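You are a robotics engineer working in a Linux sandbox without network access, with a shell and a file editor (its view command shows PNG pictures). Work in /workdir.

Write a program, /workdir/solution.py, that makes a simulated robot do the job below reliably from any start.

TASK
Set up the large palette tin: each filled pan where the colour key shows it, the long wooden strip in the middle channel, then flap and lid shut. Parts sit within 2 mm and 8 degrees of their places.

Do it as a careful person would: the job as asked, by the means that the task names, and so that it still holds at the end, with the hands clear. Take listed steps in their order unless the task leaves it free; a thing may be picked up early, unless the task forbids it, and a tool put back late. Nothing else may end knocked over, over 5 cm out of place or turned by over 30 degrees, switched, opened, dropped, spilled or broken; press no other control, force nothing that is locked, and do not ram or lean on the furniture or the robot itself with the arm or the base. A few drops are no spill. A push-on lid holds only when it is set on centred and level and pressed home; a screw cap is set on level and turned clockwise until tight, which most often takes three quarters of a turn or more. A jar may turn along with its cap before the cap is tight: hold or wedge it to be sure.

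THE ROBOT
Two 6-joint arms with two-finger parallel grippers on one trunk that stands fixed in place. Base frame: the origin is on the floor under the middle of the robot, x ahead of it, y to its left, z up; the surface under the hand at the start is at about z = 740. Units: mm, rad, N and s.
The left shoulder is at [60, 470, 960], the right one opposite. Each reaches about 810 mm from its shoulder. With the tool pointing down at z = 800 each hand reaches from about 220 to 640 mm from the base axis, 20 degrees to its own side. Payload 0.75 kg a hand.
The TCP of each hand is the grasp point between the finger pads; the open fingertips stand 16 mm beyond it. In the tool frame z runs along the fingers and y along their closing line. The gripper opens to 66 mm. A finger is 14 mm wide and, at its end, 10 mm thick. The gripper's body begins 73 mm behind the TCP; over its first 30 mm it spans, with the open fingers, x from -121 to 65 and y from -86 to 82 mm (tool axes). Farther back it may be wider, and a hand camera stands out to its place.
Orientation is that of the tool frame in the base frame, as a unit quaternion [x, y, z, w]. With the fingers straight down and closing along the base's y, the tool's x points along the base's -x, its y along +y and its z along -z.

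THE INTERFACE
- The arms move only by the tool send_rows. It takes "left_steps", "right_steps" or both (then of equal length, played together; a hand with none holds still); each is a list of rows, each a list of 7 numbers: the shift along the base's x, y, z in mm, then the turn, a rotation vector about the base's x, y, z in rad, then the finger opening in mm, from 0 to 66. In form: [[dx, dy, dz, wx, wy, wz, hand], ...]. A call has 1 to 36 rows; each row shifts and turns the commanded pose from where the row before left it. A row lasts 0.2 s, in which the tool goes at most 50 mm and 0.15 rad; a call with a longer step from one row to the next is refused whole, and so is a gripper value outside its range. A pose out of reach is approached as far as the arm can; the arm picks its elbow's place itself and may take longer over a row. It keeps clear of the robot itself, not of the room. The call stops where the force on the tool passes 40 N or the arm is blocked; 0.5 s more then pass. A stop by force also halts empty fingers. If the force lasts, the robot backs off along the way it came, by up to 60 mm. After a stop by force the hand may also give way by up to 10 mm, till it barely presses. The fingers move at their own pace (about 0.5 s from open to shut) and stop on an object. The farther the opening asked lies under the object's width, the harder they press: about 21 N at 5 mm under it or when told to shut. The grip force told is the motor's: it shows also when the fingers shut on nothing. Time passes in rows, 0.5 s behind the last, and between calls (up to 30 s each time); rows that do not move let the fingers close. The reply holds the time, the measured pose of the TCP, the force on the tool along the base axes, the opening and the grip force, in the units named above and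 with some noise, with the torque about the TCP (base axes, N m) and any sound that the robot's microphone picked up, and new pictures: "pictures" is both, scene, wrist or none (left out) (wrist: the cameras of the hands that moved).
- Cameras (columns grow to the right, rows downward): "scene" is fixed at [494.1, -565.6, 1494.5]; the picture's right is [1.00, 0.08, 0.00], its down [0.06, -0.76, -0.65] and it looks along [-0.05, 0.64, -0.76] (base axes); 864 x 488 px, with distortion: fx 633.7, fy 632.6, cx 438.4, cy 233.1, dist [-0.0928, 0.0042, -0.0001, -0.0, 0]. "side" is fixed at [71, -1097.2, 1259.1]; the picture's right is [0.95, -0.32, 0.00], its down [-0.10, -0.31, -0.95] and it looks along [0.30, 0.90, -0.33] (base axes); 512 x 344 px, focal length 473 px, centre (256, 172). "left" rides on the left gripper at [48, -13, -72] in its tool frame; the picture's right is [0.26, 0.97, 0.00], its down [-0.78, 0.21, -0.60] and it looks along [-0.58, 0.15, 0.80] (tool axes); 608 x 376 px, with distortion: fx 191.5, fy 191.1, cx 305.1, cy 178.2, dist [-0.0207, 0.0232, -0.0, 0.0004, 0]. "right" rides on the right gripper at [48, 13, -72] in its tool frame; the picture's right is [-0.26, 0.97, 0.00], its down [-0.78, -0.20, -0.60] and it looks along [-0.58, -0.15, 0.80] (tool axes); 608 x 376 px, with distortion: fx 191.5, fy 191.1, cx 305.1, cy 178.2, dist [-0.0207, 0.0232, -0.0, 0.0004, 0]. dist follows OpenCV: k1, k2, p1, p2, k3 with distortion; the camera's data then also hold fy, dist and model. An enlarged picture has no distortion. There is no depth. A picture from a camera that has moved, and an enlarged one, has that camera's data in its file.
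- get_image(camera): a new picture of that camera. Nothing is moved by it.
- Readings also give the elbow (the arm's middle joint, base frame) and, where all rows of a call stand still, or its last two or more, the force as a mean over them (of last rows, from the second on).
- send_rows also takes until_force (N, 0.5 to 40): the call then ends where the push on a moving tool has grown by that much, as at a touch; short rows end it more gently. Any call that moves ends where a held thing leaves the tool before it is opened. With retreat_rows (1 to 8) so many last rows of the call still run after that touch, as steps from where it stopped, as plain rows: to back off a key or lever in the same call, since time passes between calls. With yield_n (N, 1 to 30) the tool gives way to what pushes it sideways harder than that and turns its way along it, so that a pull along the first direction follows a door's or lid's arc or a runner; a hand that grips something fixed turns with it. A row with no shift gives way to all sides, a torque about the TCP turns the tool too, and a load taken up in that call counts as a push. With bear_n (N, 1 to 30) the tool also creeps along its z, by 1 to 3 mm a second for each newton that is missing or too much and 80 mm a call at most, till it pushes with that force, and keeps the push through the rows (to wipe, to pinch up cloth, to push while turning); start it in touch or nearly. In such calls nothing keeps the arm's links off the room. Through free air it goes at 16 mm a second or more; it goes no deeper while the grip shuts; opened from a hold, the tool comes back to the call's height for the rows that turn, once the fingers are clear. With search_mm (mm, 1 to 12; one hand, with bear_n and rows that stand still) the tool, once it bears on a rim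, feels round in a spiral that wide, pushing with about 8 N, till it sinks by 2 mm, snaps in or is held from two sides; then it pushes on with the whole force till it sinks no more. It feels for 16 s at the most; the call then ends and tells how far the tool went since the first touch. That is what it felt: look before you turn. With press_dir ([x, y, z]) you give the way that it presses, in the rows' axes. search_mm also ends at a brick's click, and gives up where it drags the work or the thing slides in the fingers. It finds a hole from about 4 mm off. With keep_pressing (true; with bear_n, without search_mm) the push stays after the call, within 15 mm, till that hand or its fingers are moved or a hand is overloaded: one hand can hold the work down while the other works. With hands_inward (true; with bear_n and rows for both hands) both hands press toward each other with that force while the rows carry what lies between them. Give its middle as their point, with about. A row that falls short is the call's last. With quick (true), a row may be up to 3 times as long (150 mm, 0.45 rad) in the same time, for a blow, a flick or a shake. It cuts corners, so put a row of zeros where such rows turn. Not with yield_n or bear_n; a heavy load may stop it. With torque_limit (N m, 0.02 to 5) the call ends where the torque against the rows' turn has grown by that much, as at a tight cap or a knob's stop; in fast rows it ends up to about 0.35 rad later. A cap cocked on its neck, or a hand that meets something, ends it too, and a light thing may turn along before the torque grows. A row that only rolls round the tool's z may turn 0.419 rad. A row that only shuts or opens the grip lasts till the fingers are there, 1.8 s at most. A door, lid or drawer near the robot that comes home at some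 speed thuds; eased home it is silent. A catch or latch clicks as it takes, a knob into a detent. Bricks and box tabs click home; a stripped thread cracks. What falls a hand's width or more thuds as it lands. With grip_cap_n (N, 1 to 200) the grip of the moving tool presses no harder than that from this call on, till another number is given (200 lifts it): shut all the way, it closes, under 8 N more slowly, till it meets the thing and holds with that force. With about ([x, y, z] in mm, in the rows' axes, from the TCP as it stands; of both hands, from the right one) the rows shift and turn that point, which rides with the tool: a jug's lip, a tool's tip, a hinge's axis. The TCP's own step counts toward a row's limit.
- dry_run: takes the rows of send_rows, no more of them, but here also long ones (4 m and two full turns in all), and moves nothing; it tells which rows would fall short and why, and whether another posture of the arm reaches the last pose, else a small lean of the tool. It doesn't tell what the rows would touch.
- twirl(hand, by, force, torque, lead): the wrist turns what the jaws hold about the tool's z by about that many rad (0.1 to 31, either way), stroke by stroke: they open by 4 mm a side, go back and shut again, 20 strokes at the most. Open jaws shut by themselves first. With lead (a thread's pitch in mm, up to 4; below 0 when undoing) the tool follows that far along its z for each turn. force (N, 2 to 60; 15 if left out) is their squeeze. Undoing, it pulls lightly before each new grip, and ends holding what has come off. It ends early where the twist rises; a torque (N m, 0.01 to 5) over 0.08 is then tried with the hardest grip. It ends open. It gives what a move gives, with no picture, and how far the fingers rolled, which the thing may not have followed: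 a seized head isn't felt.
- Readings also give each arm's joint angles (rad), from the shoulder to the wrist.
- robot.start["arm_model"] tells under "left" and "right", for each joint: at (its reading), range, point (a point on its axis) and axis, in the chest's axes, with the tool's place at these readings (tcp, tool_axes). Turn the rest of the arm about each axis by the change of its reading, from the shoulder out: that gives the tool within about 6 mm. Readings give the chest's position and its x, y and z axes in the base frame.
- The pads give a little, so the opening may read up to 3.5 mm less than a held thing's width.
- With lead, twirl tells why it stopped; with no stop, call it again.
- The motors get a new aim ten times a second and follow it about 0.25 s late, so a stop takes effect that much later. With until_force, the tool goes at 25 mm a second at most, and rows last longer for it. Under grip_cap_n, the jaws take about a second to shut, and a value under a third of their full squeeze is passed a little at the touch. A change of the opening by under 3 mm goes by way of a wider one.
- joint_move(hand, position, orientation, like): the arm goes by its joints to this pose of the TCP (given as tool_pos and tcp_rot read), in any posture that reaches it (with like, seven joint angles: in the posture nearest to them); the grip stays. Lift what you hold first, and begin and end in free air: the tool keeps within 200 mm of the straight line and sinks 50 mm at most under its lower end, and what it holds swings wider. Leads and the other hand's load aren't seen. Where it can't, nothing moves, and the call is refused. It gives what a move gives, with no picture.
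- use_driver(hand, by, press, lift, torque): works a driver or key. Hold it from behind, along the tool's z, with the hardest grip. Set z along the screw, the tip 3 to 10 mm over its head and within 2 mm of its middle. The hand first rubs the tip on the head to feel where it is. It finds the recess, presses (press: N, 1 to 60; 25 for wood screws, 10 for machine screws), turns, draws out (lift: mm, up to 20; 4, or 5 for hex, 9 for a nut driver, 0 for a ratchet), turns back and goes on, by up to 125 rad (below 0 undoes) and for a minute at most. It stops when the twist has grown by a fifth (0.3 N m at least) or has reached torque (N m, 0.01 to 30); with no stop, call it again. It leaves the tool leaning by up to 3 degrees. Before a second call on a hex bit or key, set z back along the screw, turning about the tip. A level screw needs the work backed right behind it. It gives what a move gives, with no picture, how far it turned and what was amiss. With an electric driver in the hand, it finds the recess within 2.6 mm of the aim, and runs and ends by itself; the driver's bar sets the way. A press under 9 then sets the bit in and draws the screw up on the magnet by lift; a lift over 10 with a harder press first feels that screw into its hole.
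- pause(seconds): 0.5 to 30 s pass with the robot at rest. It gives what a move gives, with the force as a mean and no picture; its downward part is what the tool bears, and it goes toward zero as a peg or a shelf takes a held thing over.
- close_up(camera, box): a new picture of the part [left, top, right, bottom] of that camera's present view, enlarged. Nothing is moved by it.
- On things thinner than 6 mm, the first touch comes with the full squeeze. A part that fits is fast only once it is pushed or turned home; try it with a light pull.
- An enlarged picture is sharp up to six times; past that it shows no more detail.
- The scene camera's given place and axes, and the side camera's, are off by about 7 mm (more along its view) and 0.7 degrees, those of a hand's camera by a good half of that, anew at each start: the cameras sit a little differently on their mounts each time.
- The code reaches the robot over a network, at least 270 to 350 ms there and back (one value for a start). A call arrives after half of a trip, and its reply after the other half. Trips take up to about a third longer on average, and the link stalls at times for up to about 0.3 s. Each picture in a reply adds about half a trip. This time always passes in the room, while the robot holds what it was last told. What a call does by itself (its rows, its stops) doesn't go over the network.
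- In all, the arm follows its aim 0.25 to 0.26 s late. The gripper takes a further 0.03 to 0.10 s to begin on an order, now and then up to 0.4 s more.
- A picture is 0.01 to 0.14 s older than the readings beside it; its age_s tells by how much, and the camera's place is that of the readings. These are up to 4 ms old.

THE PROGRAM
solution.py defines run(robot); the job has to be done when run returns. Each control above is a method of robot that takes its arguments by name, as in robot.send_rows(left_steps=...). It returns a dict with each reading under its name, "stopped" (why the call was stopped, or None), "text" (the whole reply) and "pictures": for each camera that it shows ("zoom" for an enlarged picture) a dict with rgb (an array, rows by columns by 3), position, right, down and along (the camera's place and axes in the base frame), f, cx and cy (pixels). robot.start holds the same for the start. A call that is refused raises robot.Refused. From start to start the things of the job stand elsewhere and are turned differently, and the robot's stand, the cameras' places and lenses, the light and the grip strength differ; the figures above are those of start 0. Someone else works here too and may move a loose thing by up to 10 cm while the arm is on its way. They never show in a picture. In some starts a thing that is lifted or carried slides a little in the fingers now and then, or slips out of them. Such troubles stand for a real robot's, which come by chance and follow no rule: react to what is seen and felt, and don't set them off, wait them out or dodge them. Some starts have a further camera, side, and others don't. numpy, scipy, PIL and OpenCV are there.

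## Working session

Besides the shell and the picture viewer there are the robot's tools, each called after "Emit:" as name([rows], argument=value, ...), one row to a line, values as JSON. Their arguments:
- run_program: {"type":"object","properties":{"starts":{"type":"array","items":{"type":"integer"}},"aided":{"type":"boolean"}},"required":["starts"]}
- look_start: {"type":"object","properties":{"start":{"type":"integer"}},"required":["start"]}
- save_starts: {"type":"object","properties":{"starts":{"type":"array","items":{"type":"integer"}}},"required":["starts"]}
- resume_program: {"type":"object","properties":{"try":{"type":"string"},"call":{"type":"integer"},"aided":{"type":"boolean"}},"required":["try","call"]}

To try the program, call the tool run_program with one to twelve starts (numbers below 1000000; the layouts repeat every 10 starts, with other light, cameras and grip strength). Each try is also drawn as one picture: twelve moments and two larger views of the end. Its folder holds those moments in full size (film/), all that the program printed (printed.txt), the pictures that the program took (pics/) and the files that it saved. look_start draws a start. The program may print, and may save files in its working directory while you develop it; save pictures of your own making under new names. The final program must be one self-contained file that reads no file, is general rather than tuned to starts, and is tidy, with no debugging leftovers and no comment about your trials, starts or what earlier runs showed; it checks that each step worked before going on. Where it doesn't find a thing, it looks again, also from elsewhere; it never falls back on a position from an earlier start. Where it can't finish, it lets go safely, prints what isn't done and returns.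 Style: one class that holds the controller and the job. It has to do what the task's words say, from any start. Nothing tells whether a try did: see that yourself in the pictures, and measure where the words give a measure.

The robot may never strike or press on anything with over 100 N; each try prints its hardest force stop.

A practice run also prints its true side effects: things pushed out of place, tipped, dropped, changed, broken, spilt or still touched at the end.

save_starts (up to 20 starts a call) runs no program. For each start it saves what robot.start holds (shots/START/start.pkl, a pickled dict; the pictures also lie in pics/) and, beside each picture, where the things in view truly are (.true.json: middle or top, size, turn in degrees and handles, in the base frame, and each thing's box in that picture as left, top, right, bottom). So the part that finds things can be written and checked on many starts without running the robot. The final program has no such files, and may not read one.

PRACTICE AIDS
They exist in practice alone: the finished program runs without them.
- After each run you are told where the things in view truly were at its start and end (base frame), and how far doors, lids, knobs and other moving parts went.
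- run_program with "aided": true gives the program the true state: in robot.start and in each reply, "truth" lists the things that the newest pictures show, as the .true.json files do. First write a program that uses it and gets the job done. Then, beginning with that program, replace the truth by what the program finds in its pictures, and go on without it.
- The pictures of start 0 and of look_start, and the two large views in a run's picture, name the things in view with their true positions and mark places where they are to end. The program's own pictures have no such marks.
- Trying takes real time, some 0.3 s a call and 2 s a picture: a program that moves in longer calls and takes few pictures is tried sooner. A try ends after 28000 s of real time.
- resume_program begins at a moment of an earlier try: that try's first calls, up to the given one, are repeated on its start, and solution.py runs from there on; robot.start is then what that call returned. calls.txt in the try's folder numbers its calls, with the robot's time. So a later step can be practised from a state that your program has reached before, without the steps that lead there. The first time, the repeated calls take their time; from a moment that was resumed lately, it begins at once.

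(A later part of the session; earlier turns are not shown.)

```bash
cd /workdir; cat src/p3_*.py
```

```text
# The tin's frame: origin on the table under its middle, x toward the open lid, z up (mm).
FLOOR, RIM, PITCH, ROW = 2.3, 16.0, 21.53, 25.0
SLOTS = [flat_pose(x, k * PITCH, FLOOR, 0) for x in (-ROW, ROW) for k in range(3, -4, -1)]
SEATS = {**dict(enumerate(SLOTS)), "strip": flat_pose(0, 0, FLOOR, 0)}
SWATCHES = np.array([(x, k * 19.88, 8.2) for x in (89.25, 131.4) for k in range(3, -4, -1)])
# Half sizes of the loose parts. Their frames lie in the middle of their undersides, x across the tin.
PAN, STRIP, PART_HEIGHT = (15.0, 9.5), (7.5, 74.0), 10.0
# Hinged leaves as they lie open: hinge (x, z), the side they lie on, and the corners of their boxes.
LEAVES = {
    "flap": SimpleNamespace(hinge=(-49.0, 17.0), side=-1, low=(-145, -78.6, 16.2), high=(-49, 78.6, 17.3)),
    "lid": SimpleNamespace(hinge=(52.4, 16.0), side=1, low=(52.7, -83, 7.3), high=(157.6, 83, 16)),
}
# The angle at which a leaf stands by itself.
UPRIGHT = np.radians(96)
# The middle between the fingers' ends, in the tool frame: of the pads, which touch, and of the tips, which show.
FINGERTIP, FINGER_POINT = np.array([0.3, 0.0, 15.4]), np.array([2.7, 0.0, 17.5])
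PAD_HALF_WIDTH, PAD_THICKNESS = 7.0, 10.3
# A finger's sections: from and to how far behind its end, half its width and its thickness there.
FINGER_SECTIONS = ((0, 18, PAD_HALF_WIDTH, PAD_THICKNESS), (18, 36, 14, 16), (36, 60, 22, 26))


def swing(name, angle):
    """The motion, in the tin's frame, of a leaf that is raised by an angle from lying open."""
    leaf = LEAVES[name]
    hinge = pose(position=(leaf.hinge[0], 0, leaf.hinge[1]))
    return hinge @ pose(ry(-leaf.side * angle)) @ inverse(hinge)


def part_box(t, half):
    return t, np.array([-half[0], -half[1], 0]), np.array([*half, PART_HEIGHT])


def moved(t, boxes):
    return [(t @ box, low, high) for box, low, high in boxes]


def corners(box):
    t, low, high = box
    return apply(t, list(product(*zip(low, high))))


def distance_to(box, points):
    """How near the nearest of these points is to a box, along the box's axes."""
    t, low, high = box
    local = (points - t[:3, 3]) @ t[:3, :3]
    return np.maximum(low - local, local - high).max(axis=1).min(initial=np.inf)


def separation(these, those):
    """How far the nearest of these boxes is from those, along the best parting axis; below zero they overlap."""
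    def stacked(boxes):
        t, low, high = (np.array(column, float) for column in zip(*boxes))
        axes = t[:, :3, :3].transpose(0, 2, 1)
        return t[:, :3, 3] + np.einsum("ni,nij->nj", (low + high) / 2, axes), axes, (high - low) / 2

    (a, a_axes, a_half), (b, b_axes, b_half) = stacked(these), stacked(those)
    rough = (np.abs(a[:, None] - b) - np.einsum("ni,nij->nj", a_half, np.abs(a_axes))[:, None]
             - np.einsum("ni,nij->nj", b_half, np.abs(b_axes))).max(axis=2)
    i, j = np.nonzero(rough <= max(rough.min(), 12))
    crossed = np.cross(a_axes[i, :, None], b_axes[j, None]).reshape(-1, 9, 3)
    ways = np.concatenate([a_axes[i], b_axes[j], crossed / (np.linalg.norm(crossed, axis=2, keepdims=True) + 1e-6)], 1)
    spans = np.concatenate([a_axes[i] * a_half[i, :, None], b_axes[j] * b_half[j, :, None]], axis=1)
    gaps = np.abs(np.einsum("nki,ni->nk", ways, a[i] - b[j])) - np.abs(ways @ spans.transpose(0, 2, 1)).sum(axis=2)
    return gaps.max(axis=1).min()


def tin_model(step=3.0):
    """The tin's edges by part: outer rim, inner details, and the two leaves as they lie open."""
    def ends(edges):
        return edges[np.abs(edges[:, 2, 1]) > 0.6]

    rim = [faced(ends(outline(51.85, 83, 8, 16, step)), 1), faced(ends(outline(51.95, 83.1, 8, 15.75, step)), -1)]
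    inner = np.concatenate([faced(flipped(outline(50.3, 81.4, 6.1, 14.85, step)), -1),
                            faced(flipped(outline(49.9, 81.05, 6.1, 15.05, step)), 1)])
    inside = [inner[inner[:, 2, 0] > -0.6]]
    flap = outline(48, 78.6, 8.8, 17.1, step, -97)
    flap = [flap[flap[:, 0, 0] < -58]]
    flap += [segment((-48.9, a, 17.1), (-48.9, b, 17.1), (-1, 0, 0), step) for a, b in ((-69, -60), (-30, 30), (60, 69))]
    lid = np.concatenate([faced(outline(52.5, 83.1, 8.4, 15.9, step, 105.15), 1),
                          faced(outline(52.65, 83.3, 8.4, 15, step, 105.15), -1)])
    lid = [lid[lid[:, 0, 0] > 55]]
    for s in (-1, 1):
        for y in (np.arange(6) - 2.5) * 23.88:
            inside.append(segment((52.33 + s * 1.12, y - 4, 16.1), (52.33 + s * 1.12, y + 4, 16.1), (s, 0, 0), step))
            inside.append(segment((52, y + s * 6.18, 16.1), (52.6, y + s * 6.18, 16.1), (0, s, 0), step))
        for x, y, z in SWATCHES:
            lid.append(segment((x + s * 12.5, y - 7, z), (x + s * 12.5, y + 7, z), (s, 0, 0), 2 * step))
            lid.append(segment((x - 10, y + s * 8.76, z), (x + 10, y + s * 8.76, z), (0, s, 0), 2 * step))
        for x, y, _ in (slot[:3, 3] for slot in SLOTS):
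            rib, rail, channel = y + s * 9.61, x + s * 15.07, np.sign(x) * 7.6
            inside.append(segment((x - 13, rib, 2.45), (x + 13, rib, 2.45), (0, -s, 0), step, (0, -s, 0)))
            inside.append(segment((rail, y - 8, 2.45), (rail, y + 8, 2.45), (-s, 0, 0), step, (-s, 0, 0)))
            if s * x > 0:
                inside.append(segment((channel, y - 8, 2.45), (channel, y + 8, 2.45), (-s, 0, 0), step, (-s, 0, 0)))
    return {name: np.concatenate(rows) for name, rows in dict(rim=rim, inside=inside, flap=flap, lid=lid).items()}


def straight(edges):
    return edges[np.abs(edges[:, 2]).max(axis=1) > 0.99]


def pan_model(step=1.0):
    """A pan's edges: the top and the foot of its white shell, and the inside of its rim against the paint."""
    return straight(np.concatenate([
        faced(outline(14.9, 9.4, 1.5, 10, step), 1), faced(outline(15, 9.5, 1.5, 9.8, step), -1),
        faced(flipped(outline(13.75, 8.25, 1.2, 9.6, step)), -1), faced(flipped(outline(13.85, 8.35, 1.2, 10, step)), 1)]))


def strip_model(step=2.0):
    """The outline of the strip's top, and the foot of the sides that show."""
    return straight(np.concatenate([outline(*STRIP, 0.8, 9.9, step), faced(outline(*STRIP, 0.8, 0.1, step), -1)]))


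def finger_model(gap):
    """The open fingers' silhouettes as the hand's own camera sees them, in the tool frame."""
    rows = []
    for s in (-1, 1):
        def at(x, y, back):
            return FINGER_POINT + (x, s * (gap / 2 + 0.25 + y), -back)
        rows += [segment(at(5.37, 1.71, 1), at(9.74, 10.63, 22), (0, s, 0), 1.0),
                 segment(at(4.2, 0, 0), at(-4.2, 0, 0), (0, -s, 0), 0.8),
                 segment(at(-5.37, 0.04, 1), at(-9.74, 0.88, 22), (0, -s, 0), 1.0)]
    return np.concatenate(rows)


def finger_points(gap, backs):
    """Corners of each finger's cross-sections at these distances from its end, in the tool frame."""
    return np.array([[FINGER_POINT + (x * min(5.2 + 0.3 * back, 22), s * (gap / 2 + y * (1.5 + 0.43 * back)), -back)
                      for back in backs for x in (-1, 1) for y in (0, 1)] for s in (-1, 1)])


def finger_boxes(t, gap):
    """The room that the fingers take up, with the tool at this pose."""
    return [(t, FINGERTIP + (-wide, gap / 2 if s > 0 else -gap / 2 - thick, -back),
             FINGERTIP + (wide, gap / 2 + thick if s > 0 else -gap / 2, -front))
            for front, back, wide, thick in FINGER_SECTIONS for s in (-1, 1)]


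def tray(low, high, wall, floor):
    """The boxes of a tray's four walls and its floor."""
    (x, y, z), (u, v, w) = low, high
    return [(np.eye(4), np.array(a), np.array(b)) for a, b in (
        (low, (x + wall, v, w)), (low, (u, y + wall, w)), ((u - wall, y, z), high), ((x, v - wall, z), high),
        (low, (u, v, floor)))]


TIN_EDGES, PART_EDGES = tin_model(), {PAN: pan_model(), STRIP: strip_model()}
RIMS = {half: np.concatenate([outline(*half, 0.5, z, 6)[:, 0] for z in (0, PART_HEIGHT)]) for half in (PAN, STRIP)}
TIN_BODY = (np.eye(4), np.array([-52, -83, 0]), np.array([52, 83, RIM]))
*TIN_WALLS, TIN_RIBS = tray(*TIN_BODY[1:], 2, 6.5)
LID_TRAY = tray(LEAVES["lid"].low, LEAVES["lid"].high, 1.5, 8.0)
# Points on the gripper's body: the finger rail, its housing, the camera, the box opposite to it, the wrist.
BODY = np.concatenate([segment((x, y * s, z), (u, v * s, w), UP, 11)[:, 0]
                       for s in (-1, 1) for (x, y, z), (u, v, w) in (
    ((24, 0, -73), (24, 90, -73)), ((-24, 0, -73), (-24, 90, -73)), ((-29, 85, -73), (29, 85, -73)),
    ((24, 85, -70), (24, 85, -105)), ((-24, 85, -70), (-24, 85, -105)), ((30, 55, -73), (37, 15, -73)),
    ((-30, 55, -73), (-37, 15, -73)), ((46, 24, -60), (68, 24, -77)), ((50, 0, -63), (50, 24, -63)),
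    ((64, 0, -74), (64, 24, -74)), ((64, 24, -74), (45, 45, -215)), ((-111, 24, -74), (-50, 20, -108)),
    ((-106, 0, -77), (-106, 24, -77)), ((-106, 24, -77), (-127, 24, -123)), ((-125, 24, -118), (-45, 45, -215)))])


def body_clear(t, boxes, margin=0):
    """Whether the gripper's body, with the tool at this pose, keeps off those of the boxes that stand up."""
    body = apply(t, BODY)
    return all(distance_to(box, body) > max(7, margin) for box in boxes if abs(box[0][2, 2]) < 0.95)


def cover(view, points, margin):
    """Mark the outline of these points as not to be measured."""
    p = in_camera(view, points)
    pixels = view.f * p[:, :2] / np.maximum(p[:, 2:], 1) + view.centre
    hull = cv2.convexHull(np.clip(pixels, -5000, 5000).round().astype(np.int32))
    cv2.fillConvexPoly(view.free, hull, 0)
    cv2.polylines(view.free, [hull], True, 0, max(1, round(2 * margin * view.f / 100)))


def top_view(view, z, centre, half, scale):
    """The picture laid out on a level plane (scale mm a pixel; x along columns, y along rows), and its mask."""
    steps = np.arange(-half, half + scale / 2, scale)
    x, y = np.meshgrid(centre[0] + steps, centre[1] + steps)
    points = np.dstack([x, y, np.full_like(x, z)])
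    shrink = scale * view.f / np.linalg.norm(view.camera[:3, 3] - (*centre[:2], z))
    image = cv2.GaussianBlur(view.rgb, (0, 0), 0.4 * shrink) if shrink > 1.5 else view.rgb
    return SimpleNamespace(rgb=sample(image, project(view, points)), valid=in_sight(view, points), x=x, y=y, z=z,
                           scale=scale)


def best_places(top, layers, score, angles, count, apart):
    """The best (score, level pose) of a pattern in a top view.

    score(band) rates every place, where band(layer, x, y, half_x, half_y) is the mean of a layer over a
    rectangle in the pattern's own frame.
    """
    size = top.x.shape[0]
    middle, found = (size - 1) / 2, []
    for angle in angles:
        warp = cv2.getRotationMatrix2D((middle, middle), np.degrees(angle), 1)
        turned = [cv2.warpAffine(layer.astype(np.float32), warp, (size, size)) for layer in layers]
        means = {}

        def band(layer, x, y, half_x, half_y):
            key = (layer, 2 * round(half_x / top.scale) + 1, 2 * round(half_y / top.scale) + 1)
            if key not in means:
                means[key] = cv2.blur(turned[layer], key[1:], borderType=cv2.BORDER_CONSTANT)
            shift = np.float32([[1, 0, -x / top.scale], [0, 1, -y / top.scale]])
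            return cv2.warpAffine(means[key], shift, (size, size))

        rating = score(band)
        rows, columns = np.nonzero((rating > 0) & (rating >= cv2.dilate(rating, np.ones((9, 9)))))
        for i in np.argsort(-rating[rows, columns])[:count]:
            offset = rz(angle) @ (columns[i] - middle, rows[i] - middle, 0) * top.scale
            found.append((rating[rows[i], columns[i]], top.x.mean() + offset[0], top.y.mean() + offset[1], angle))
    kept = []
    for rating, x, y, angle in sorted(found, reverse=True):
        if len(kept) < count and all(np.hypot(x - t[0, 3], y - t[1, 3]) > apart for _, t in kept):
            kept.append((rating, flat_pose(x, y, top.z, angle)))
    return kept


def tin_places(top):
    """Likely places of the open tin: white flap, grey tray and the lid's two bands of colours."""
    pale = np.log(top.rgb.min(axis=2) + 20)
    colour = (top.rgb.max(axis=2) - top.rgb.min(axis=2)) / (top.rgb.max(axis=2) + 20)

    def score(band):
        def mean(layer, *rectangle):
            return band(layer, *rectangle) / np.maximum(band(2, *rectangle), 0.05)
        flap, tray = (-97, 0, 42, 72), (0, 0, 46, 76)
        beside = [(-97, 90, 42, 6), (-97, -90, 42, 6), (-156, 0, 6, 72), (0, 94, 46, 6), (0, -94, 46, 6)]
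        paint = mean(1, 89, 0, 9, 60) + mean(1, 131, 0, 9, 60) - 2 * mean(1, 110, 0, 4, 60)
        contrast = sum(band(2, *b) * (mean(0, *flap) - mean(0, *b) + mean(1, *b)) for b in beside) / 5
        seen = np.minimum(band(2, *flap), band(2, *tray)) > 0.3
        return seen * (contrast + band(2, 110, 0, 30, 60) * paint - 3 * mean(1, *flap) - 3 * mean(1, *tray)
                       + np.minimum(mean(0, *flap) - mean(0, *tray), 0.15))

    layers = [pale * top.valid, colour * top.valid, top.valid]
    return best_places(top, layers, score, np.radians(np.arange(0, 360, 6)), 5, 10)


def pan_places(top):
    """Likely places of pans: a white rim that stands out on all four sides."""
    pale = np.log(top.rgb.min(axis=2) + 20)

    def score(band):
        weakest, outward = np.inf, 0
        for x, y, half_x, half_y in ((1, 0, 0, 6), (-1, 0, 0, 6), (0, 1, 10, 0), (0, -1, 10, 0)):
            inner, rim, outer = (band(0, x * (14.4 + d), y * (8.9 + d), half_x, half_y) for d in (-2.5, 0, 2.5))
            weakest = np.minimum(weakest, rim - np.minimum(inner, outer))
            outward = outward + (rim - outer) / 4
        return (band(1, 0, 0, 15, 10) > 0.97) * (np.minimum(weakest, outward) - 0.06)

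    return best_places(top, [pale, top.valid], score, np.radians(np.arange(0, 180, 7.5)), 30, 12)


def strip_places(top):
    """Likely places of the strip: a bar of wood's colour, of its size, with none round it."""
    red, green, blue = np.moveaxis(top.rgb + 10, 2, 0)
    wood = (red > 1.35 * blue) & (green > 0.6 * red) & (green < 0.9 * red) & top.valid

    def score(band):
        inside = np.minimum(np.minimum(band(0, 0, 60, 5, 11), band(0, 0, -60, 5, 11)), band(0, 0, 0, 5, 70))
        beside = band(0, 20, 0, 2, 70) + band(0, -20, 0, 2, 70) + band(0, 0, 87, 5, 3) + band(0, 0, -87, 5, 3)
        return inside - beside + 0.3 * band(0, 0, 0, 9, 78) - 0.8

    return best_places(top, [wood], score, np.radians(np.arange(0, 180, 3)), 3, 20)


def paint_places(top, wanted):
    """Likely places of a pan with paint of this tint, whatever it lies on."""
    pale = top.rgb.min(axis=2)
    white = top.rgb[pale >= np.percentile(pale, 97)].mean(axis=0) + 1
    likeness = np.exp(-np.linalg.norm(tint(top.rgb, white) - wanted, axis=2) / 25) * top.valid

    def score(band):
        around = [band(0, *side) for side in ((17, 0, 1, 7), (-17, 0, 1, 7), (0, 11.5, 12, 1), (0, -11.5, 12, 1))]
        return np.minimum(band(0, 6, 0, 6, 6), band(0, -6, 0, 6, 6)) - sum(around) / 4

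    return best_places(top, [likeness], score, np.radians(np.arange(0, 180, 10)), 4, 8)


def colour_at(view, t, half_x, half_y):
    """Median colour of a flat patch round a pose, or None if it is out of sight."""
    x, y = np.meshgrid(np.linspace(-half_x, half_x, 15), np.linspace(-half_y, half_y, 15))
    points = apply(t, np.dstack([x, y, 0 * x]))
    free = in_sight(view, points)
    return np.median(sample(view.rgb, project(view, points))[free], axis=0) if free.mean() > 0.5 else None


def tint(colour, white):
    """A paint's colour against a white beside it, in CIE Lab with lightness weighted down."""
    share = np.clip(0.9 * colour / white, 0, 1).astype(np.float32)
    return cv2.cvtColor(share.reshape(1, -1, 3), cv2.COLOR_RGB2Lab).reshape(share.shape) * (0.7, 1, 1)


def same_tint(a, b):
    return np.linalg.norm(a - b) < SAME_TINT


def pan_tint(view, t):
    """The tint of the paint in a pan at this pose, or None if it is out of sight."""
    paint = colour_at(view, t @ pose(position=(0, 0, 9.4)), 10.5, 5.5)
    rim = apply(t, outline(14.4, 8.9, 1.2, PART_HEIGHT, 1.0)[None, :, 0])
    whites = sample(view.rgb, project(view, rim))[in_sight(view, rim)]
    if paint is None or len(whites) < 20:
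        return None
    return tint(paint, whites[np.argsort(whites.min(axis=1))[len(whites) * 2 // 3:]].mean(axis=0))


def fit_part(views, half, guess, spread, reaches, boxes=()):
    """Fit a pan or the strip, which these boxes may partly hide."""
    near = [box for box in moved(inverse(guess), boxes) if distance_to(box, RIMS[half]) < 25]
    return fit_pose(views, lambda eye: showing(PART_EDGES[half], eye, near), guess, spread, reaches,
                    "pale" if half == PAN else "warm")


def leaf_angle(view, tin, name):
    """The angle at which a leaf's outline meets the most edges in a view, rounded to lying open or shut."""
    leaf = LEAVES[name]
    (near, _, _), (far, side, _) = leaf.low, leaf.high
    rim = np.concatenate([outline((far - near) / 2, side, 8.5, z, 4, (near + far) / 2)
                          for z in (leaf.low[2], leaf.high[2])])
    rim = rim[np.abs(rim[:, 0, 0] - leaf.hinge[0]) > 15]
    angles, scores = np.radians(np.arange(0, 181, 1.5)), []
    for angle in angles:
        usable, _, _, slopes = edge_slopes(view, placed(tin @ swing(name, angle), rim), 2, "pale")
        scores.append(np.minimum(np.abs(slopes).max(axis=1) / 0.06, 1)[usable].sum() / max(usable.sum(), 30))
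    angle = angles[np.argmax(scores)]
    return 0.0 if angle < 0.2 else np.pi if angle > np.pi - 0.1 else angle


def square(t, half_x, half_y):
    """The corners of a rectangle round a pose."""
    return apply(t, [(x, y, 0) for x in (-half_x, half_x) for y in (-half_y, half_y)])


# The cells of the map of the table.
GROUND_CELL = 4.0
GROUND = np.dstack(np.broadcast_arrays(*np.meshgrid(np.arange(150, 800, GROUND_CELL),
                                                    np.arange(-600, 600, GROUND_CELL)), TABLE))
# The middle of the part of a hand's picture that the fingers leave free.
SIGHT = unit((0, -0.55, 1))
# How far apart two measurements of one paint's tint may lie.
SAME_TINT = 30.0
# What the calibrated arm's model still misses in the camera's place (mm) and turn (rad).
WOBBLE = np.array([0.35, 0.35, 0.35, 0.002, 0.002, 0.002])


def grip(turn, lean, depth, along=0.0):
    """A part's pose in the tool frame, for a tool of this heading and lean whose pads reach so deep down it."""
    axes = tool_axes(turn, lean)
    middle = rz(turn) @ (along + 4 * np.sin(lean), 0, PART_HEIGHT - depth + PAD_HALF_WIDTH * abs(np.sin(lean)))
    return inverse(pose(axes, middle - axes @ FINGERTIP))


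def both_ways(t):
    return t, t @ flat_pose(0, 0, 0, np.pi)


def straddle(name, way, angle, depth, slack):
    """The tool's pose in the tin's frame, and its gap, with a leaf's side edge lying on the lower finger."""
    leaf, turned = LEAVES[name], swing(name, angle)
    outward = leaf.side * swing(name, np.pi / 2 + way.roll * (angle - np.pi / 2))[:3, 0]
    along = way.flip * unit(outward - way.axis * (outward @ way.axis))
    axes = np.c_[along, np.cross(way.axis, along), way.axis]
    under, over = (leaf.low[2], leaf.high[2])[::1 if angle < np.pi / 2 else -1]
    edge = apply(turned, (leaf.hinge[0] + leaf.side * way.radius, way.side * leaf.high[1], under))
    slab = np.stack(np.meshgrid(np.arange(-30, 31, 2), -way.side * np.arange(40), (0, over - under)), axis=-1)
    x, y, z = (slab.reshape(-1, 3) @ turned[:3, :3].T @ axes).T
    upward = np.sign(axes[2, 1]) or 1
    between = upward * y[(z < depth) & (np.abs(x) < PAD_HALF_WIDTH + 0.3 * np.maximum(depth - z - 6, 0))]
    gap = np.ptp(between) + (slack and slack + (-np.ptp(between)) % 4)
    return pose(axes, edge + axes @ ((0, upward * (between.min() + gap / 2), depth) - FINGERTIP)), gap


def pinch(way, angle, tilt):
    """The tool's pose in the tin's frame with the lid's side wall between the pads, tilted about the hinge."""
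    leaf = LEAVES["lid"]
    axes = rot((-way.side * way.lean, 0, 0)) @ ry(angle - tilt) @ tool_axes(way.heading, 0)
    lowest = SWATCHES[0, 2] + 1.5 + PAD_HALF_WIDTH * abs(axes[2, 0])
    tip = (leaf.hinge[0] + way.radius, way.side * (leaf.high[1] - 0.7), lowest)
    return swing("lid", angle) @ pose(axes, tip - axes @ FINGERTIP)


@cache
def grips(half, final):
    """Ways to hold a part, the plainest first: to seat it in the tin, or else just to move it."""
    leans = (0, -7, 7, -14, 14, -20, 20, 26) + (() if final else (32, 38, 43))
    ways = [SimpleNamespace(hold=grip(turn, np.radians(lean), SHALLOW if final else DEEP, share * length), half=half,
                            width=2 * width, lean=lean, cost=(lean / 25) ** 2 + 6 * share ** 2)
            for turn, length, width in ((0, *half), (np.pi / 2, *half[::-1])) if 2 * width < OPEN
            for lean in leans for share in (0, 0.25, -0.25, 0.5, -0.5)]
    return sorted(ways, key=lambda way: way.cost)


def over(t):
    """The pose above this one at which the tool hovers."""
    return shifted(t, (0, 0, max(HOVER - t[2, 3], 20)))


def on_table(t):
    """Whether a part at this pose lies flat on the table."""
    return t[2, 3] < TABLE + 2 and t[2, 2] > 0.995
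```

```bash
cd /workdir; cat src/p4_*.py
```

```text
def camera_pose(picture):
    """The camera's pose as the readings give it."""
    u, _, v = np.linalg.svd(np.array([picture["right"], picture["down"], picture["along"]], float).T)
    return pose(u @ v, picture["position"])


class PaletteJob:
    """Fills the palette tin and shuts it. Poses are true ones: readings corrected by the calibration."""

    def __init__(self, robot):
        self.robot = robot
        self.reading = robot.start
        chest = np.array(robot.start["chest position"], float)
        self.shoulder = {hand: chest + robot.start["arm_model"][hand]["point"][1] for hand in HANDS}
        self.aim = {hand: self.read_pose(hand) for hand in HANDS}
        self.gap = {hand: OPEN for hand in HANDS}
        # How far each joint's command leads it while it moves backward and forward.
        self.lag = {hand: np.array([JOINT_SAG - JOINT_BAND, JOINT_SAG + JOINT_BAND]) for hand in HANDS}
        self.lens = {hand: robot.start["pictures"][hand] for hand in HANDS}
        self.nominal_mount = {hand: inverse(self.aim[hand]) @ camera_pose(self.lens[hand]) for hand in HANDS}
        # Calibration: joint offsets and camera mount of each arm, then x, y and yaw of each stand of the tin.
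        self.state = np.zeros(24)
        self.doubt = np.diag(np.r_[ARM_DOUBT, ARM_DOUBT] ** 2)
        self.sightings = []
        self.card_foot = NEAREST_CARD
        self.angle = {name: 0.0 for name in LEAVES}
        self.key = {}
        self.ground = np.full(GROUND.shape, np.nan)
        self.bare = np.zeros(GROUND.shape[:2], bool)
        self.loose = []
        self.seated = {}
        self.held = {hand: None for hand in HANDS}
        self.attempts = Counter()

    # ---- Where things are -------------------------------------------------------------------------

    def read_pose(self, hand):
        return pose(Rotation.from_quat(self.reading[hand + "_tcp_rot"]).as_matrix(), self.reading[hand + "_tool_pos"])

    def motors(self, hand):
        return joints_for(self.shoulder[hand], self.read_pose(hand))

    @staticmethod
    def part(hand):
        """Where an arm's numbers lie in the calibration."""
        return np.arange(12) + 12 * HANDS.index(hand)

    def tool(self, hand, motors=None, state=None):
        state = self.state if state is None else state
        motors = self.motors(hand) if motors is None else motors
        return forward(self.shoulder[hand], motors + state[self.part(hand)[:6]])

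    def motors_for(self, hand, t):
        return joints_for(self.shoulder[hand], t) - self.state[self.part(hand)[:6]]

    def mount(self, hand, state=None):
        numbers = (self.state if state is None else state)[self.part(hand)[6:]]
        return self.nominal_mount[hand] @ pose(rot(numbers[3:]), numbers[:3])

    def camera(self, hand, motors=None, state=None):
        return self.tool(hand, motors, state) @ self.mount(hand, state)

    @property
    def stands(self):
        """In how many places the tin has been seen to stand."""
        return (len(self.state) - 24) // 3

    def tin(self, state=None, stand=-1):
        x, y, yaw = (self.state if state is None else state)[24:].reshape(-1, 3)[stand]
        return flat_pose(x, y, TABLE, yaw)

    def leaf_box(self, name, angle=None):
        """A leaf's box in the tin's frame."""
        leaf = LEAVES[name]
        return swing(name, self.angle[name] if angle is None else angle), np.array(leaf.low), np.array(leaf.high)

    def tin_boxes(self):
        """The tin's walls, its leaves and the parts seated in it, in its frame."""
        lid = [(swing("lid", self.angle["lid"]), low, high) for _, low, high in LID_TRAY]
        seated = [part_box(SEATS[place], thing.half) for place, thing in self.seated.items()]
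        return TIN_WALLS + [self.leaf_box("flap")] + lid + seated

    def obstacles(self, without=None):
        boxes = moved(self.tin(), self.tin_boxes() + [TIN_RIBS]) if self.stands else []
        return boxes + [part_box(thing.pose, thing.half) for thing in self.loose if thing is not without]

    def in_tin(self, t, margin=0):
        """Whether a pose lies over the tin's tray or its open lid."""
        x, y, _ = apply(inverse(self.tin()), t[:3, 3])
        return abs(y) < 83 + margin and -52 - margin < x < 158 + margin

    def nearest(self, point):
        """The hand that is best placed to reach a point."""
        return min(HANDS, key=lambda hand: np.linalg.norm(point - self.shoulder[hand]) + 40 * self.parked(hand))

    def parked(self, hand):
        return np.linalg.norm(self.tool(hand)[:3, 3] - PARKED[hand][:3, 3]) < 40

    def bearing(self, hand, point):
        """The heading from a hand's shoulder to a point."""
        return np.arctan2(*(point - self.shoulder[hand])[1::-1])

    # ---- What the arms can do ---------------------------------------------------------------------

    def reachable(self, hand, t):
        return in_range(self.motors_for(hand, t))

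    def room_clear(self, t, gap, lowest=BODY_HEIGHT):
        """Whether a hand at this pose keeps off the table, the robot's deck and the standing colour key."""
        body = apply(t, BODY)
        x, _, z = np.vstack([body, apply(t, finger_points(gap, (0, 60)).reshape(-1, 3))]).T
        return (body[:, 2].min() > TABLE + lowest
                and not np.any((x < DECK[0]) & (z < DECK[1]))
                and np.all(x < self.card_foot + CARD_LEAN * (z - TABLE) - 8))

    @staticmethod
    def things_clear(t, gap, boxes, margin, load=None):
        """Whether the hand, and the part that it holds, keep a margin from these boxes."""
        moving = finger_boxes(t, gap) + ([part_box(t @ load.hold, load.half)] if load else [])
        return not boxes or (separation(moving, boxes) >= margin and body_clear(t, boxes, margin))

    def line(self, hand, start, end, step=28.0):
        """Poses from start to end: the wrist goes straight, and the TCP's height changes evenly."""
        shoulder = self.shoulder[hand]
        a, b = joints_for(shoulder, start), joints_for(shoulder, end)
        wrists = [t[:3, 3] - HAND * t[:3, 2] for t in (start, end)]

        def at(u):
            t = forward(shoulder, a + u * (b - a))
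            t[:3, 3] = (1 - u) * wrists[0] + u * wrists[1] + HAND * t[:3, 2]
            t[2, 3] = (1 - u) * start[2, 3] + u * end[2, 3]
            return t

        probes = [at(u) for u in np.linspace(0, 1, 7)]
        steps = np.array([difference(q, p) for p, q in zip(probes, probes[1:])])
        count = 6 * max(np.linalg.norm(steps[:, :3], axis=1).max() / step,
                        np.linalg.norm(steps[:, 3:], axis=1).max() / 0.135)
        count = max(1, int(np.ceil(count)))
        return [at(u) for u in np.arange(1, count + 1) / count]

    def route(self, hand, end):
        """Poses that take the hand up, across and down to a pose; None if no way is found."""
        start, load, boxes = self.tool(hand), self.held[hand], self.obstacles()
        gap = max(self.gap[hand], self.reading[hand + "_finger_gap"])
        if np.abs(difference(end, start) * (1, 1, 0, 80, 80, 80)).max() < 8:
            return self.line(hand, start, end, 12) if self.reachable(hand, end) else None

        def raised(t, z):
            return shifted(t, (0, 0, max(0.0, z - t[2, 3])))

        def drawn_in(t, amount):
            toward = unit((np.array([330.0, self.shoulder[hand][1] * 0.4, t[2, 3]]) - t[:3, 3]) + 1e-6)
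            return shifted(t, amount * toward)

        for height, inward in ((0, 0), (12, 0), (6, 40), (12, 90), (45, 0), (45, 90), (90, 0), (90, 90), (140, 150)):
            a, b = raised(start, CROSSING + height), raised(end, CROSSING + height)
            stops = [a, drawn_in(a, inward), drawn_in(b, inward), b] if inward else [a, b]
            across = [t for p, q in zip(stops, stops[1:]) for t in self.line(hand, p, q, 20)]
            if all(self.reachable(hand, t) for t in across + [end]) and all(
                    self.room_clear(t, gap) and self.things_clear(t, gap, boxes, 18, load) for t in across[:-1]):
                stops = [start] + stops + [end]
                return [t for p, q in zip(stops, stops[1:]) if np.abs(difference(q, p)).max() > 1e-3
                        for t in self.line(hand, p, q, 28 if np.hypot(*(q - p)[:2, 3]) > 1 else 14)]
        return None

    # ---- Moving -----------------------------------------------------------------------------------

    def anchor(self, hand, t):
        """Set the commanded pose outright, so that later rows start from a known pose."""
        self.reading = self.robot.joint_move(hand=hand, position=t[:3, 3].tolist(),
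                                             orientation=Rotation.from_matrix(t[:3, :3]).as_quat().tolist())
        self.aim[hand] = t

    def command(self, hand, aims, gaps=(), **options):
        """Play these commanded joint angles (and gaps), a row each. Returns whether the call ran to its end."""
        rows = []
        for index, aim in enumerate(aims):
            self.gap[hand] = gaps[index] if index < len(gaps) else self.gap[hand]
            t = forward(self.shoulder[hand], aim)
            step = difference(t, self.aim[hand])
            count = int(max(np.linalg.norm(step[:3]) / 49, np.linalg.norm(step[3:]) / 0.148)) + 1
            rows += [[*(step / count), float(self.gap[hand])]] * count
            self.aim[hand] = t
        for first in range(0, len(rows), 36):
            self.reading = self.robot.send_rows(**{hand + "_steps": rows[first:first + 36]}, **options)
            if self.reading["stopped"] or "out of reach" in self.reading["text"]:
                self.aim[hand] = self.read_pose(hand)
                self.reading = self.robot.send_rows(**{hand + "_steps": [[0, 0, 12, 0, 0, 0, self.gap[hand]]] * 3})
                self.anchor(hand, self.read_pose(hand))
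                return False
        return True

    def commanded(self, hand):
        return joints_for(self.shoulder[hand], self.aim[hand])

    def follow(self, hand, path, rest=1, gaps=()):
        """Take the joints along a path, each commanded ahead by its friction and sag."""
        previous = self.motors(hand)
        lead = self.commanded(hand) - previous
        backward, ahead = self.lag[hand]
        aims, way = [], np.zeros(6)
        for q in path:
            moving = np.abs(q - previous) > 5e-4
            way = np.where(moving, q - previous, way)
            wanted = np.where(moving, np.where(q > previous, ahead, backward), lead)
            if not aims and np.abs(wanted - lead).max() > 0.012:
                aims.append(previous + lead + 0.75 * (wanted - lead))
            lead, previous = wanted, q
            aims.append(q + lead)
        done = self.command(hand, aims + aims[-1:] * rest, [self.gap[hand]] * (len(aims) - len(path)) + list(gaps))
        if done and len(path) > 2:
            lead, last = self.commanded(hand) - self.motors(hand), path[-1] - path[-3]
            for side, sign in enumerate((-1, 1)):
                clear = (sign * last > 0.008) & (np.abs(lead - self.lag[hand][side]) < 0.02)
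                self.lag[hand][side] += 0.2 * clear * (lead - self.lag[hand][side])
        return done

    def go(self, hand, end, step=28.0, rest=1):
        """Move straight to a pose."""
        return self.follow(hand, [self.motors_for(hand, t) for t in self.line(hand, self.tool(hand), end, step)], rest)

    def travel(self, hand, end):
        """Move to a pose round what is in the way."""
        other = HANDS[1 - HANDS.index(hand)]
        if not self.parked(other):
            self.park(other)
        path = self.route(hand, end)
        return path is not None and self.follow(hand, [self.motors_for(hand, t) for t in path], rest=2)

    def park(self, hand):
        path = self.route(hand, PARKED[hand])
        if path is None or not self.follow(hand, [self.motors_for(hand, t) for t in path]):
            raise RuntimeError(f"the {hand} hand found no clear way back")

    def set_gap(self, hand, gap, **options):
        self.gap[hand] = gap
        self.command(hand, [self.commanded(hand)] * 2, **options)
        return self.reading[hand + "_finger_gap"]

    def settle(self, hand, target, points, tolerance, tries=14):
        """Bring points of the tool to where the target pose has them, within (level, height) tolerances.

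        The joints stick and slip, so the same short approach from above is repeated until one ends well.
        """
        goal = self.motors_for(hand, target)
        downward = goal - self.motors_for(hand, shifted(target, (0, 0, 5)))
        run = RUN_UP * np.r_[1, 1, 1, np.where(downward[3:] < 0, -1, 1)]
        backward, ahead = self.lag[hand]
        coming, going = np.where(run > 0, ahead, backward), np.where(run > 0, backward, ahead)
        for attempt in range(tries):
            start = goal - run + going
            if not self.command(hand, [start, start] + [goal - u * run + coming for u in (0.7, 0.42, 0.18, 0, 0, 0)]):
                return False
            miss = np.atleast_2d(apply(self.tool(hand), points) - apply(target, points))
            ease = 1 + max(0, attempt - 5) / 6
            if np.all(np.c_[np.hypot(*miss.T[:2]), np.abs(miss[:, 2])] < ease * np.array(tolerance)):
                return True
            coming = coming + (goal - self.motors(hand)) / (attempt + 1.6)
        return False

    def sink(self, hand, point, depth):
        """After settle, lower a point of the tool a short way, moving as few joints as can be."""
        t, origins, axes = arm_frames(self.shoulder[hand], self.motors(hand) + self.state[self.part(hand)[:6]])
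        used = [1, 3, 4, 5]
        jacobian = np.c_[np.cross(axes, apply(t, point) - origins), 25 * axes][used].T
        change = np.zeros(6)
        change[used] = np.linalg.lstsq(jacobian, (0, 0, -depth, 0, 0, 0), rcond=None)[0]
        start, count = self.commanded(hand), max(2, round(depth / 2.5))
        return self.command(hand, [start + change * min(1, k / count) for k in range(1, count + 3)])
```

```bash
cd /workdir; cat src/p5_*.py
```

```text
    # ---- Looking and calibrating ------------------------------------------------------------------

    def view_of(self, hand, points, margin=1.5):
        """An enlarged picture round these points from a hand's camera, with the fingers masked by a margin."""
        lens, camera = self.lens[hand], self.camera(hand)
        local = apply(inverse(camera), points)
        flat = local[:, :2] / np.maximum(local[:, 2:], 20)
        off_axis = np.minimum(np.sum(flat ** 2, axis=1, keepdims=True), 2.5)
        flat *= 1 + lens["dist"][0] * off_axis + lens["dist"][1] * off_axis ** 2
        pixels, size = lens["f"] * flat + (lens["cx"], lens["cy"]), np.array(lens["rgb"].shape[1::-1])
        low, high = np.clip([pixels.min(axis=0), pixels.max(axis=0)], 0, size * (1, 0.6))
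        half = size * np.clip(((high - low) / size).max() / 2, 1 / 12, 0.32)
        middle = np.clip((low + high) / 2, half, size - half)
        box = np.r_[middle - half, middle + half].round().astype(int).tolist()
        view = make_view(self.robot.close_up(camera=hand, box=box)["pictures"]["zoom"], camera)
        view.hand, view.motors = hand, self.motors(hand)
        for backs in ((0, 50), (50, 80)) if margin else ():
            for finger in finger_points(self.reading[hand + "_finger_gap"], backs):
                cover(view, apply(self.tool(hand), finger), margin)
        return view

    def look_from(self, hand, point, distance, heading, lean=0.0, unlike=()):
        """Take a hand's camera to see a point, as nearly from this distance, heading and lean as it can.

        The line of sight is to differ from those of the views in unlike.
        """
        options = product((1, 1.25, 1.6), (0, 0.3, -0.3, 0.6, -0.6, 1, -1, 1.6, -1.6), np.arange(-3, 7) * 0.14)
        boxes, mount = self.obstacles(), self.mount(hand)
        for far, turn, tip in sorted(options, key=lambda o: 2 * o[0] + abs(o[1]) + 1.5 * abs(o[2] - lean)):
            axes = tool_axes(heading + turn, tip)
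            t = pose(axes, point - axes @ apply(mount, far * distance * SIGHT))
            sight = unit(point - (t @ mount)[:3, 3])
            if (all(sight @ unit(point - view.camera[:3, 3]) < 0.88 for view in unlike)
                    and t[2, 3] > HOVER - 5 and self.reachable(hand, t) and self.room_clear(t, OPEN)
                    and self.things_clear(t, OPEN, boxes, 14, self.held[hand]) and self.travel(hand, t)):
                return True
        return False

    def sighting(self, view, fit, predict, wobble):
        """A fitted pose in the camera's frame, with predict(state) for what the calibration makes of it."""
        return SimpleNamespace(pose=inverse(view.camera) @ fit.pose, predict=predict,
                               used=np.r_[self.part(view.hand), np.arange(24, len(self.state))[-3:]],
                               noise=fit_noise(fit, view, wobble))

    def weigh(self, sighting):
        """How the prediction misses a sighting, in its axes, and how that changes with the calibration."""
        def miss(state):
            t = inverse(sighting.pose) @ sighting.predict(state)
            return np.r_[t[:3, 3], rotvec(t)]

        now, slope = miss(self.state), np.zeros((6, len(self.state)))
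        for i in sighting.used:
            slope[:, i] = (miss(self.state + 1e-5 * (np.arange(len(self.state)) == i)) - now) / 1e-5
        return now, slope

    def unsure(self, predict):
        """The doubt (mm and rad, its own axes) in a pose that the calibration predicts."""
        _, slope = self.weigh(SimpleNamespace(pose=predict(self.state), predict=predict, used=range(len(self.state))))
        return np.sqrt(np.diag(slope @ self.doubt @ slope.T))

    def surprise(self, sighting):
        miss, slope = self.weigh(sighting)
        return miss @ np.linalg.solve(slope @ self.doubt @ slope.T + sighting.noise, miss)

    def learn(self, sighting):
        """Fit the calibration anew to its first and its latest sightings."""
        self.sightings.append(sighting)
        del self.sightings[20:-20]
        prior = np.r_[ARM_DOUBT, ARM_DOUBT, np.tile((1e4, 1e4, 1e2), self.stands)] ** -2
        for _ in range(8):
            information, pull = np.diag(prior), -prior * self.state
            for seen in self.sightings:
                miss, slope = self.weigh(seen)
                weight = np.linalg.inv(seen.noise)
                weight /= 1 + miss @ weight @ miss / 40
                information += slope.T @ weight @ slope
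                pull -= slope.T @ weight @ miss
            self.doubt = np.linalg.inv(information)
            self.state = self.state + self.doubt @ pull
            if pull @ self.doubt @ pull < 2:
                break

    def find_fingers(self, hand):
        """Calibrate where the hand's camera sits, from the fingers' outlines. Returns whether they showed."""
        edges = finger_model(self.reading[hand + "_finger_gap"])
        view = self.view_of(hand, square(self.tool(hand) @ pose(position=(0, 0, 8)), 22, 50), margin=0)
        guess = view.camera @ inverse(self.nominal_mount[hand])
        fit = max((fit_pose([view], lambda eye: edges, guess @ pose(position=shift), ARM_DOUBT[6:],
                            (5, 3, 1.5, 0.7, 0.5), "lit") for shift in product((0, -6, 6), repeat=3)),
                  key=lambda fit: fit.count)
        if fit.share > 0.78:
            self.learn(self.sighting(view, fit, lambda state: inverse(self.mount(hand, state)), 0.3 * WOBBLE))
        return fit.share > 0.78

    # ---- Seeing the tin ---------------------------------------------------------------------------

    def fit_tin(self, view, guess, spread, coarse):
        """Fit the tin from a guess, on its outline over the coarse reaches and then on all its edges."""
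        outer = np.concatenate([TIN_EDGES[name] for name in ("rim", *LEAVES) if not self.angle.get(name)])
        every = np.concatenate([outer, TIN_EDGES["inside"]])
        boxes = [(t, low + 0.5, high - (0.5, 0.5, 1)) for t, low, high in self.tin_boxes()]
        if coarse:
            guess = fit_pose([view], lambda eye: showing(outer, eye, boxes), guess, spread, coarse).pose
        return fit_pose([view], lambda eye: showing(every, eye, boxes), guess, spread, (2, 1, 0.6))

    def search_tin(self, view):
        """Fit the tin wherever it is in the view; None if it isn't there."""
        eye, ray, spread = view.camera[:3, 3], view.camera[:3, :3] @ SIGHT, (25, 25, 15, 0.06, 0.06, 0.15)
        top = top_view(view, TABLE + 12, eye + ray * (TABLE - eye[2]) / ray[2], 330, 3.0)
        fits = [self.fit_tin(view, shifted(t, (0, 0, -12)), spread, (12, 8, 5, 3)) for _, t in tin_places(top)]
        fit = fits and self.fit_tin(view, max(fits, key=lambda fit: fit.count).pose, spread, (4, 3, 2))
        return fit if fits and fit.share > 0.75 and fit.count > 200 else None

    def see_tin(self, view, search=False):
        """The tin's pose as this view gives it, or None. The calibration learns from it."""
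        def predictor(stand):
            return lambda state: inverse(self.camera(view.hand, view.motors, state)) @ self.tin(state, stand)

        fit = None
        if self.stands:
            spread = self.unsure(predictor(-1)) + (4, 4, 0.8, 0.004, 0.004, 0.04)
            fit = self.fit_tin(view, self.tin(), spread, ())
            if fit.share < 0.85:
                fit = max(fit, self.fit_tin(view, self.tin(), spread, (9, 6, 4)), key=lambda fit: fit.count)
            fit = fit if fit.share > 0.66 and fit.count > 60 else None
        if search and fit is None:
            fit = self.search_tin(view)
        if fit is None:
            return None
        if not self.stands or self.surprise(self.sighting(view, fit, predictor(-1), WOBBLE)) > 40:
            self.state = np.r_[self.state, fit.pose[:2, 3], yaw_of(fit.pose)]
        sighting = self.sighting(view, fit, predictor(self.stands - 1), WOBBLE)
        self.learn(sighting)
        view.camera = self.camera(view.hand, view.motors)
        return view.camera @ sighting.pose

    def inward(self, hand):
        """The heading from a hand's own side of the table to the other."""
        return -np.sign(self.shoulder[hand][1]) * np.pi / 2

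    def find_tin(self, hand):
        """Look over the table from one place after another till the tin is found."""
        middle = self.tin()[:3, 3] if self.stands else np.array([420.0, 0.0, TABLE])
        side = np.sign(self.shoulder[hand][1])
        for turn, (x, y) in product((1, 0.4), ((0, 0), (0, 100), (0, -100), (0, 200), (-60, 50), (60, -50))):
            point = middle + (x, side * y, 0)
            if self.look_from(hand, point, 350, turn * self.inward(hand)):
                view = self.view_of(hand, square(pose(position=point), 240, 150), margin=4)
                if self.see_tin(view, search=True) is not None:
                    return
        raise RuntimeError("the tin was not found")

    def calibrate(self, hand):
        """Find the arm's and its camera's true geometry by looking at the tin from all round."""
        self.find_tin(hand)
        placed_fingers, inward = self.find_fingers(hand), self.inward(hand)
        for distance, turn, lean in ((290, 0, 0.1), (250, -1, -0.3), (210, 0.5, 0.6), (190, 1, 0), (160, 1, 0.45)):
            tin = self.tin()
            if self.look_from(hand, tin[:3, 3], distance, turn * inward, lean):
                if self.see_tin(self.view_of(hand, square(tin, 110, 100), margin=3), search=True) is None:
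                    self.find_tin(hand)
                placed_fingers = placed_fingers or self.find_fingers(hand)
        if not placed_fingers:
            raise RuntimeError(f"the {hand} hand's fingers could not be made out in its camera")

    def read_key(self):
        """Read the colours from the key inside the lid."""
        for turn in (0, 0.4, -0.4, 1.0):
            card = self.tin() @ pose(position=SWATCHES.mean(axis=0))
            hand = self.nearest(card[:3, 3])
            if self.look_from(hand, card[:3, 3], 270, wrap(yaw_of(card), np.pi) + turn, 0.1):
                view = self.view_of(hand, square(card, 75, 95))
                tin = self.see_tin(view)
                if tin is None:
                    self.find_tin(hand)
                    continue
                for place, swatch in enumerate(SWATCHES):
                    colour, white = (colour_at(view, tin @ pose(position=swatch - (x, 0, 0)), 7, 5) for x in (0, 20))
                    if colour is not None and white is not None:
                        self.key[place] = tint(colour, white)
            if len(self.key) == len(SLOTS):
                return
        raise RuntimeError("the colour key could not be read")

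    # ---- Seeing the parts -------------------------------------------------------------------------

    def parts_in(self, view, centre, half_size):
        """The pans and the strip that lie on the table round a point, as this view shows them."""
        top, found = top_view(view, TABLE + PART_HEIGHT, centre, half_size, 0.7), []
        for half, places in ((PAN, pan_places(top)), (STRIP, strip_places(top))):
            for rating, t in places:
                if rating < 0.28 or self.in_tin(t, 4):
                    continue
                fit = fit_part([view], half, shifted(t, (0, 0, -PART_HEIGHT)), (3, 3, 1.5, 0.006, 0.006, 0.12),
                               (3, 3, 2), moved(self.tin(), self.tin_boxes()))
                colour = pan_tint(view, fit.pose) if half == PAN else 0
                if fit.share > 0.42 and colour is not None:
                    found.append(SimpleNamespace(pose=flat_pose(*fit.pose[:2, 3], TABLE, yaw_of(fit.pose)), half=half,
                                                 tint=colour, rating=rating, place="strip"))
        return found

    def note(self, found):
        """Add what was found to the loose parts, or update the part that is known there."""
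        for new in sorted(found, key=lambda thing: thing.rating):
            same = [old for old in self.loose if old.half == new.half
                    and (new.half == STRIP or np.linalg.norm(old.pose[:2, 3] - new.pose[:2, 3]) < 16)]
            if same:
                vars(same[0]).update(vars(new))
            elif new.half == PAN or "strip" not in self.seated:
                self.loose.append(new)

    def scan(self, hand, point, heading, distance=330):
        """Look at a stretch of the table, and note the parts on it and its colours."""
        if self.look_from(hand, point, distance, heading):
            reach = distance / 330
            view = self.view_of(hand, square(flat_pose(*point, heading), 75 * reach, 130 * reach))
            self.see_tin(view)
            self.note(self.parts_in(view, point, 175 * reach))
            seen = cv2.erode(in_sight(view, GROUND).astype(np.uint8), np.ones((3, 3))) > 0
            self.ground[seen] = sample(cv2.GaussianBlur(view.rgb, (0, 0), 2), project(view, GROUND))[seen]

    def survey(self, lanes=(125,)):
        """Look over the table afresh, along lanes at these distances on either side of the tin."""
        hands = sorted(HANDS, key=self.parked)
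        self.find_tin(hands[0])
        self.loose, self.ground[:] = [thing for thing in self.loose if not on_table(thing.pose)], np.nan
        middle = self.tin()[1, 3]
        for hand, lane, x in product(hands, lanes, (275, 385, 495, 605)):
            side = np.sign(self.shoulder[hand][1])
            self.scan(hand, np.array([x, middle + side * lane, TABLE]), -0.26 * side)
        self.map_table()
        self.assign()

    def map_table(self):
        """Mark where the table is bare, and find the foot of the standing key behind it."""
        shade = np.log(self.ground + 10)
        hue = shade - shade.mean(axis=2, keepdims=True)
        x, y, _ = np.moveaxis(apply(inverse(self.tin()), GROUND), 2, 0)
        beside = (np.abs(x) < 130) & (np.abs(np.abs(y) - 130) < 35)
        self.bare = np.linalg.norm(hue - np.nanmedian(hue[beside], axis=0), axis=2) < 0.1
        share = self.bare[np.abs(GROUND[:, 0, 1] - self.tin()[1, 3]) < 170].mean(axis=0)
        self.card_foot = max(GROUND[0, share > 0.25, 0].max(initial=0), NEAREST_CARD - 30)

    def assign(self):
        """Give each loose pan the open place whose colour on the key suits it, if one does."""
        pans = [thing for thing in self.loose if thing.half == PAN]
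        places = [place for place in self.key if place not in self.seated]
        cost = np.array([np.linalg.norm(pan.tint - self.key[place]) for pan in pans for place in places])
        cost = np.minimum(cost, SAME_TINT).reshape(len(pans), len(places))
        for pan in pans:
            pan.place = None
        for row, column in zip(*linear_sum_assignment(cost)):
            if cost[row, column] < SAME_TINT:
                pans[row].place = places[column]

    def two_views(self, hand, point, half_size):
        """Views of a point from above and from aslant, their cameras placed by the tin where that shows.

        There are none if the tin should show and doesn't.
        """
        views, tins, bearing = [], [], self.bearing(hand, point)
        for heading, lean in ((bearing, 0.0), (bearing + wrap(yaw_of(self.tin()) - bearing, np.pi), 0.6)):
            if self.look_from(hand, point, 115 + 0.9 * half_size, heading, lean, views):
                views.append(self.view_of(hand, square(pose(position=point), half_size, half_size)))
                tin = self.see_tin(views[-1])
                tins.append(None if tin is None else inverse(tin) @ views[-1].camera)
        if self.in_tin(pose(position=point)):
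            views = [view for view, camera in zip(views, tins) if camera is not None]
            for view, camera in zip(views, (camera for camera in tins if camera is not None)):
                view.camera = self.tin() @ camera
        return views

    def fit_seated(self, views, thing):
        """Fit a part as lying flat in its place."""
        return fit_part(views, thing.half, self.seat(thing.place), (1, 1, 0.05, 0.001, 0.001, 0.03), (2, 1, 0.5),
                        self.obstacles(without=thing) if thing.half == STRIP else ())

    def locate(self, hand, thing, point):
        """Find a part near a point, however it lies, and note it as seated or loose. Returns whether it showed."""
        def like_it(fit):
            colour = pan_tint(views[0], fit.pose) if thing.half == PAN else thing.tint
            return (fit.share > 0.45 and colour is not None and same_tint(colour, thing.tint)
                    and separation([part_box(shifted(fit.pose, (0, 0, 3)), thing.half)], boxes) > -4)

        point = np.array([*point[:2], TABLE + 14])
        views, boxes = self.two_views(hand, point, 45 + 0.6 * thing.half[1]), self.obstacles(without=thing)
        if not views:
            return False
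        seated = self.fit_seated(views, thing)
        seated.score *= 1.15
        fits = [seated]
        if seated.share < 0.85 or not like_it(seated):
            eye, top = views[0].camera[:3, 3], top_view(views[0], point[2], point, 60 + thing.half[1], 1.0)
            for (_, t), z, tilt in product(paint_places(top, thing.tint) if thing.half == PAN else strip_places(top),
                                           (11, 16, 21, 27), ((0, 0), (0.25, 0), (-0.25, 0), (0, 0.2), (0, -0.2))):
                t = shifted(t, (eye - t[:3, 3]) * (TABLE + z - t[2, 3]) / (eye[2] - t[2, 3]))
                guess = t @ pose(rot(np.r_[tilt, 0] * (1 if thing.half == PAN else (0.2, 1, 1))))
                fits.append(fit_part(views, thing.half, guess @ pose(position=(0, 0, -PART_HEIGHT)),
                                     (3, 3, 3, 0.2, 0.2, 0.15), (3, 2, 1, 0.5), boxes))
        fit = next(filter(like_it, sorted(fits, key=lambda fit: -fit.score)), None)
        if fit is not None:
            thing.pose = fit.pose
            if not self.in_tin(fit.pose) and fit.pose[2, 3] < TABLE + 4 and fit.pose[2, 2] > 0.98:
                thing.pose = flat_pose(*fit.pose[:2, 3], TABLE, yaw_of(fit.pose))
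            if self.sits(thing):
                self.seated[thing.place] = thing
            else:
                self.loose.append(thing)
        return fit is not None

    def off_seat(self, thing):
        """A part's pose relative to its seat."""
        return max(both_ways(inverse(self.seat(thing.place)) @ thing.pose), key=lambda t: t[0, 0])

    def sits(self, thing):
        t = self.off_seat(thing)
        return np.abs(t[:2, 3]).max() < 2 and apply(t, RIMS[thing.half])[:, 2].max() < PART_HEIGHT + 2.2
```

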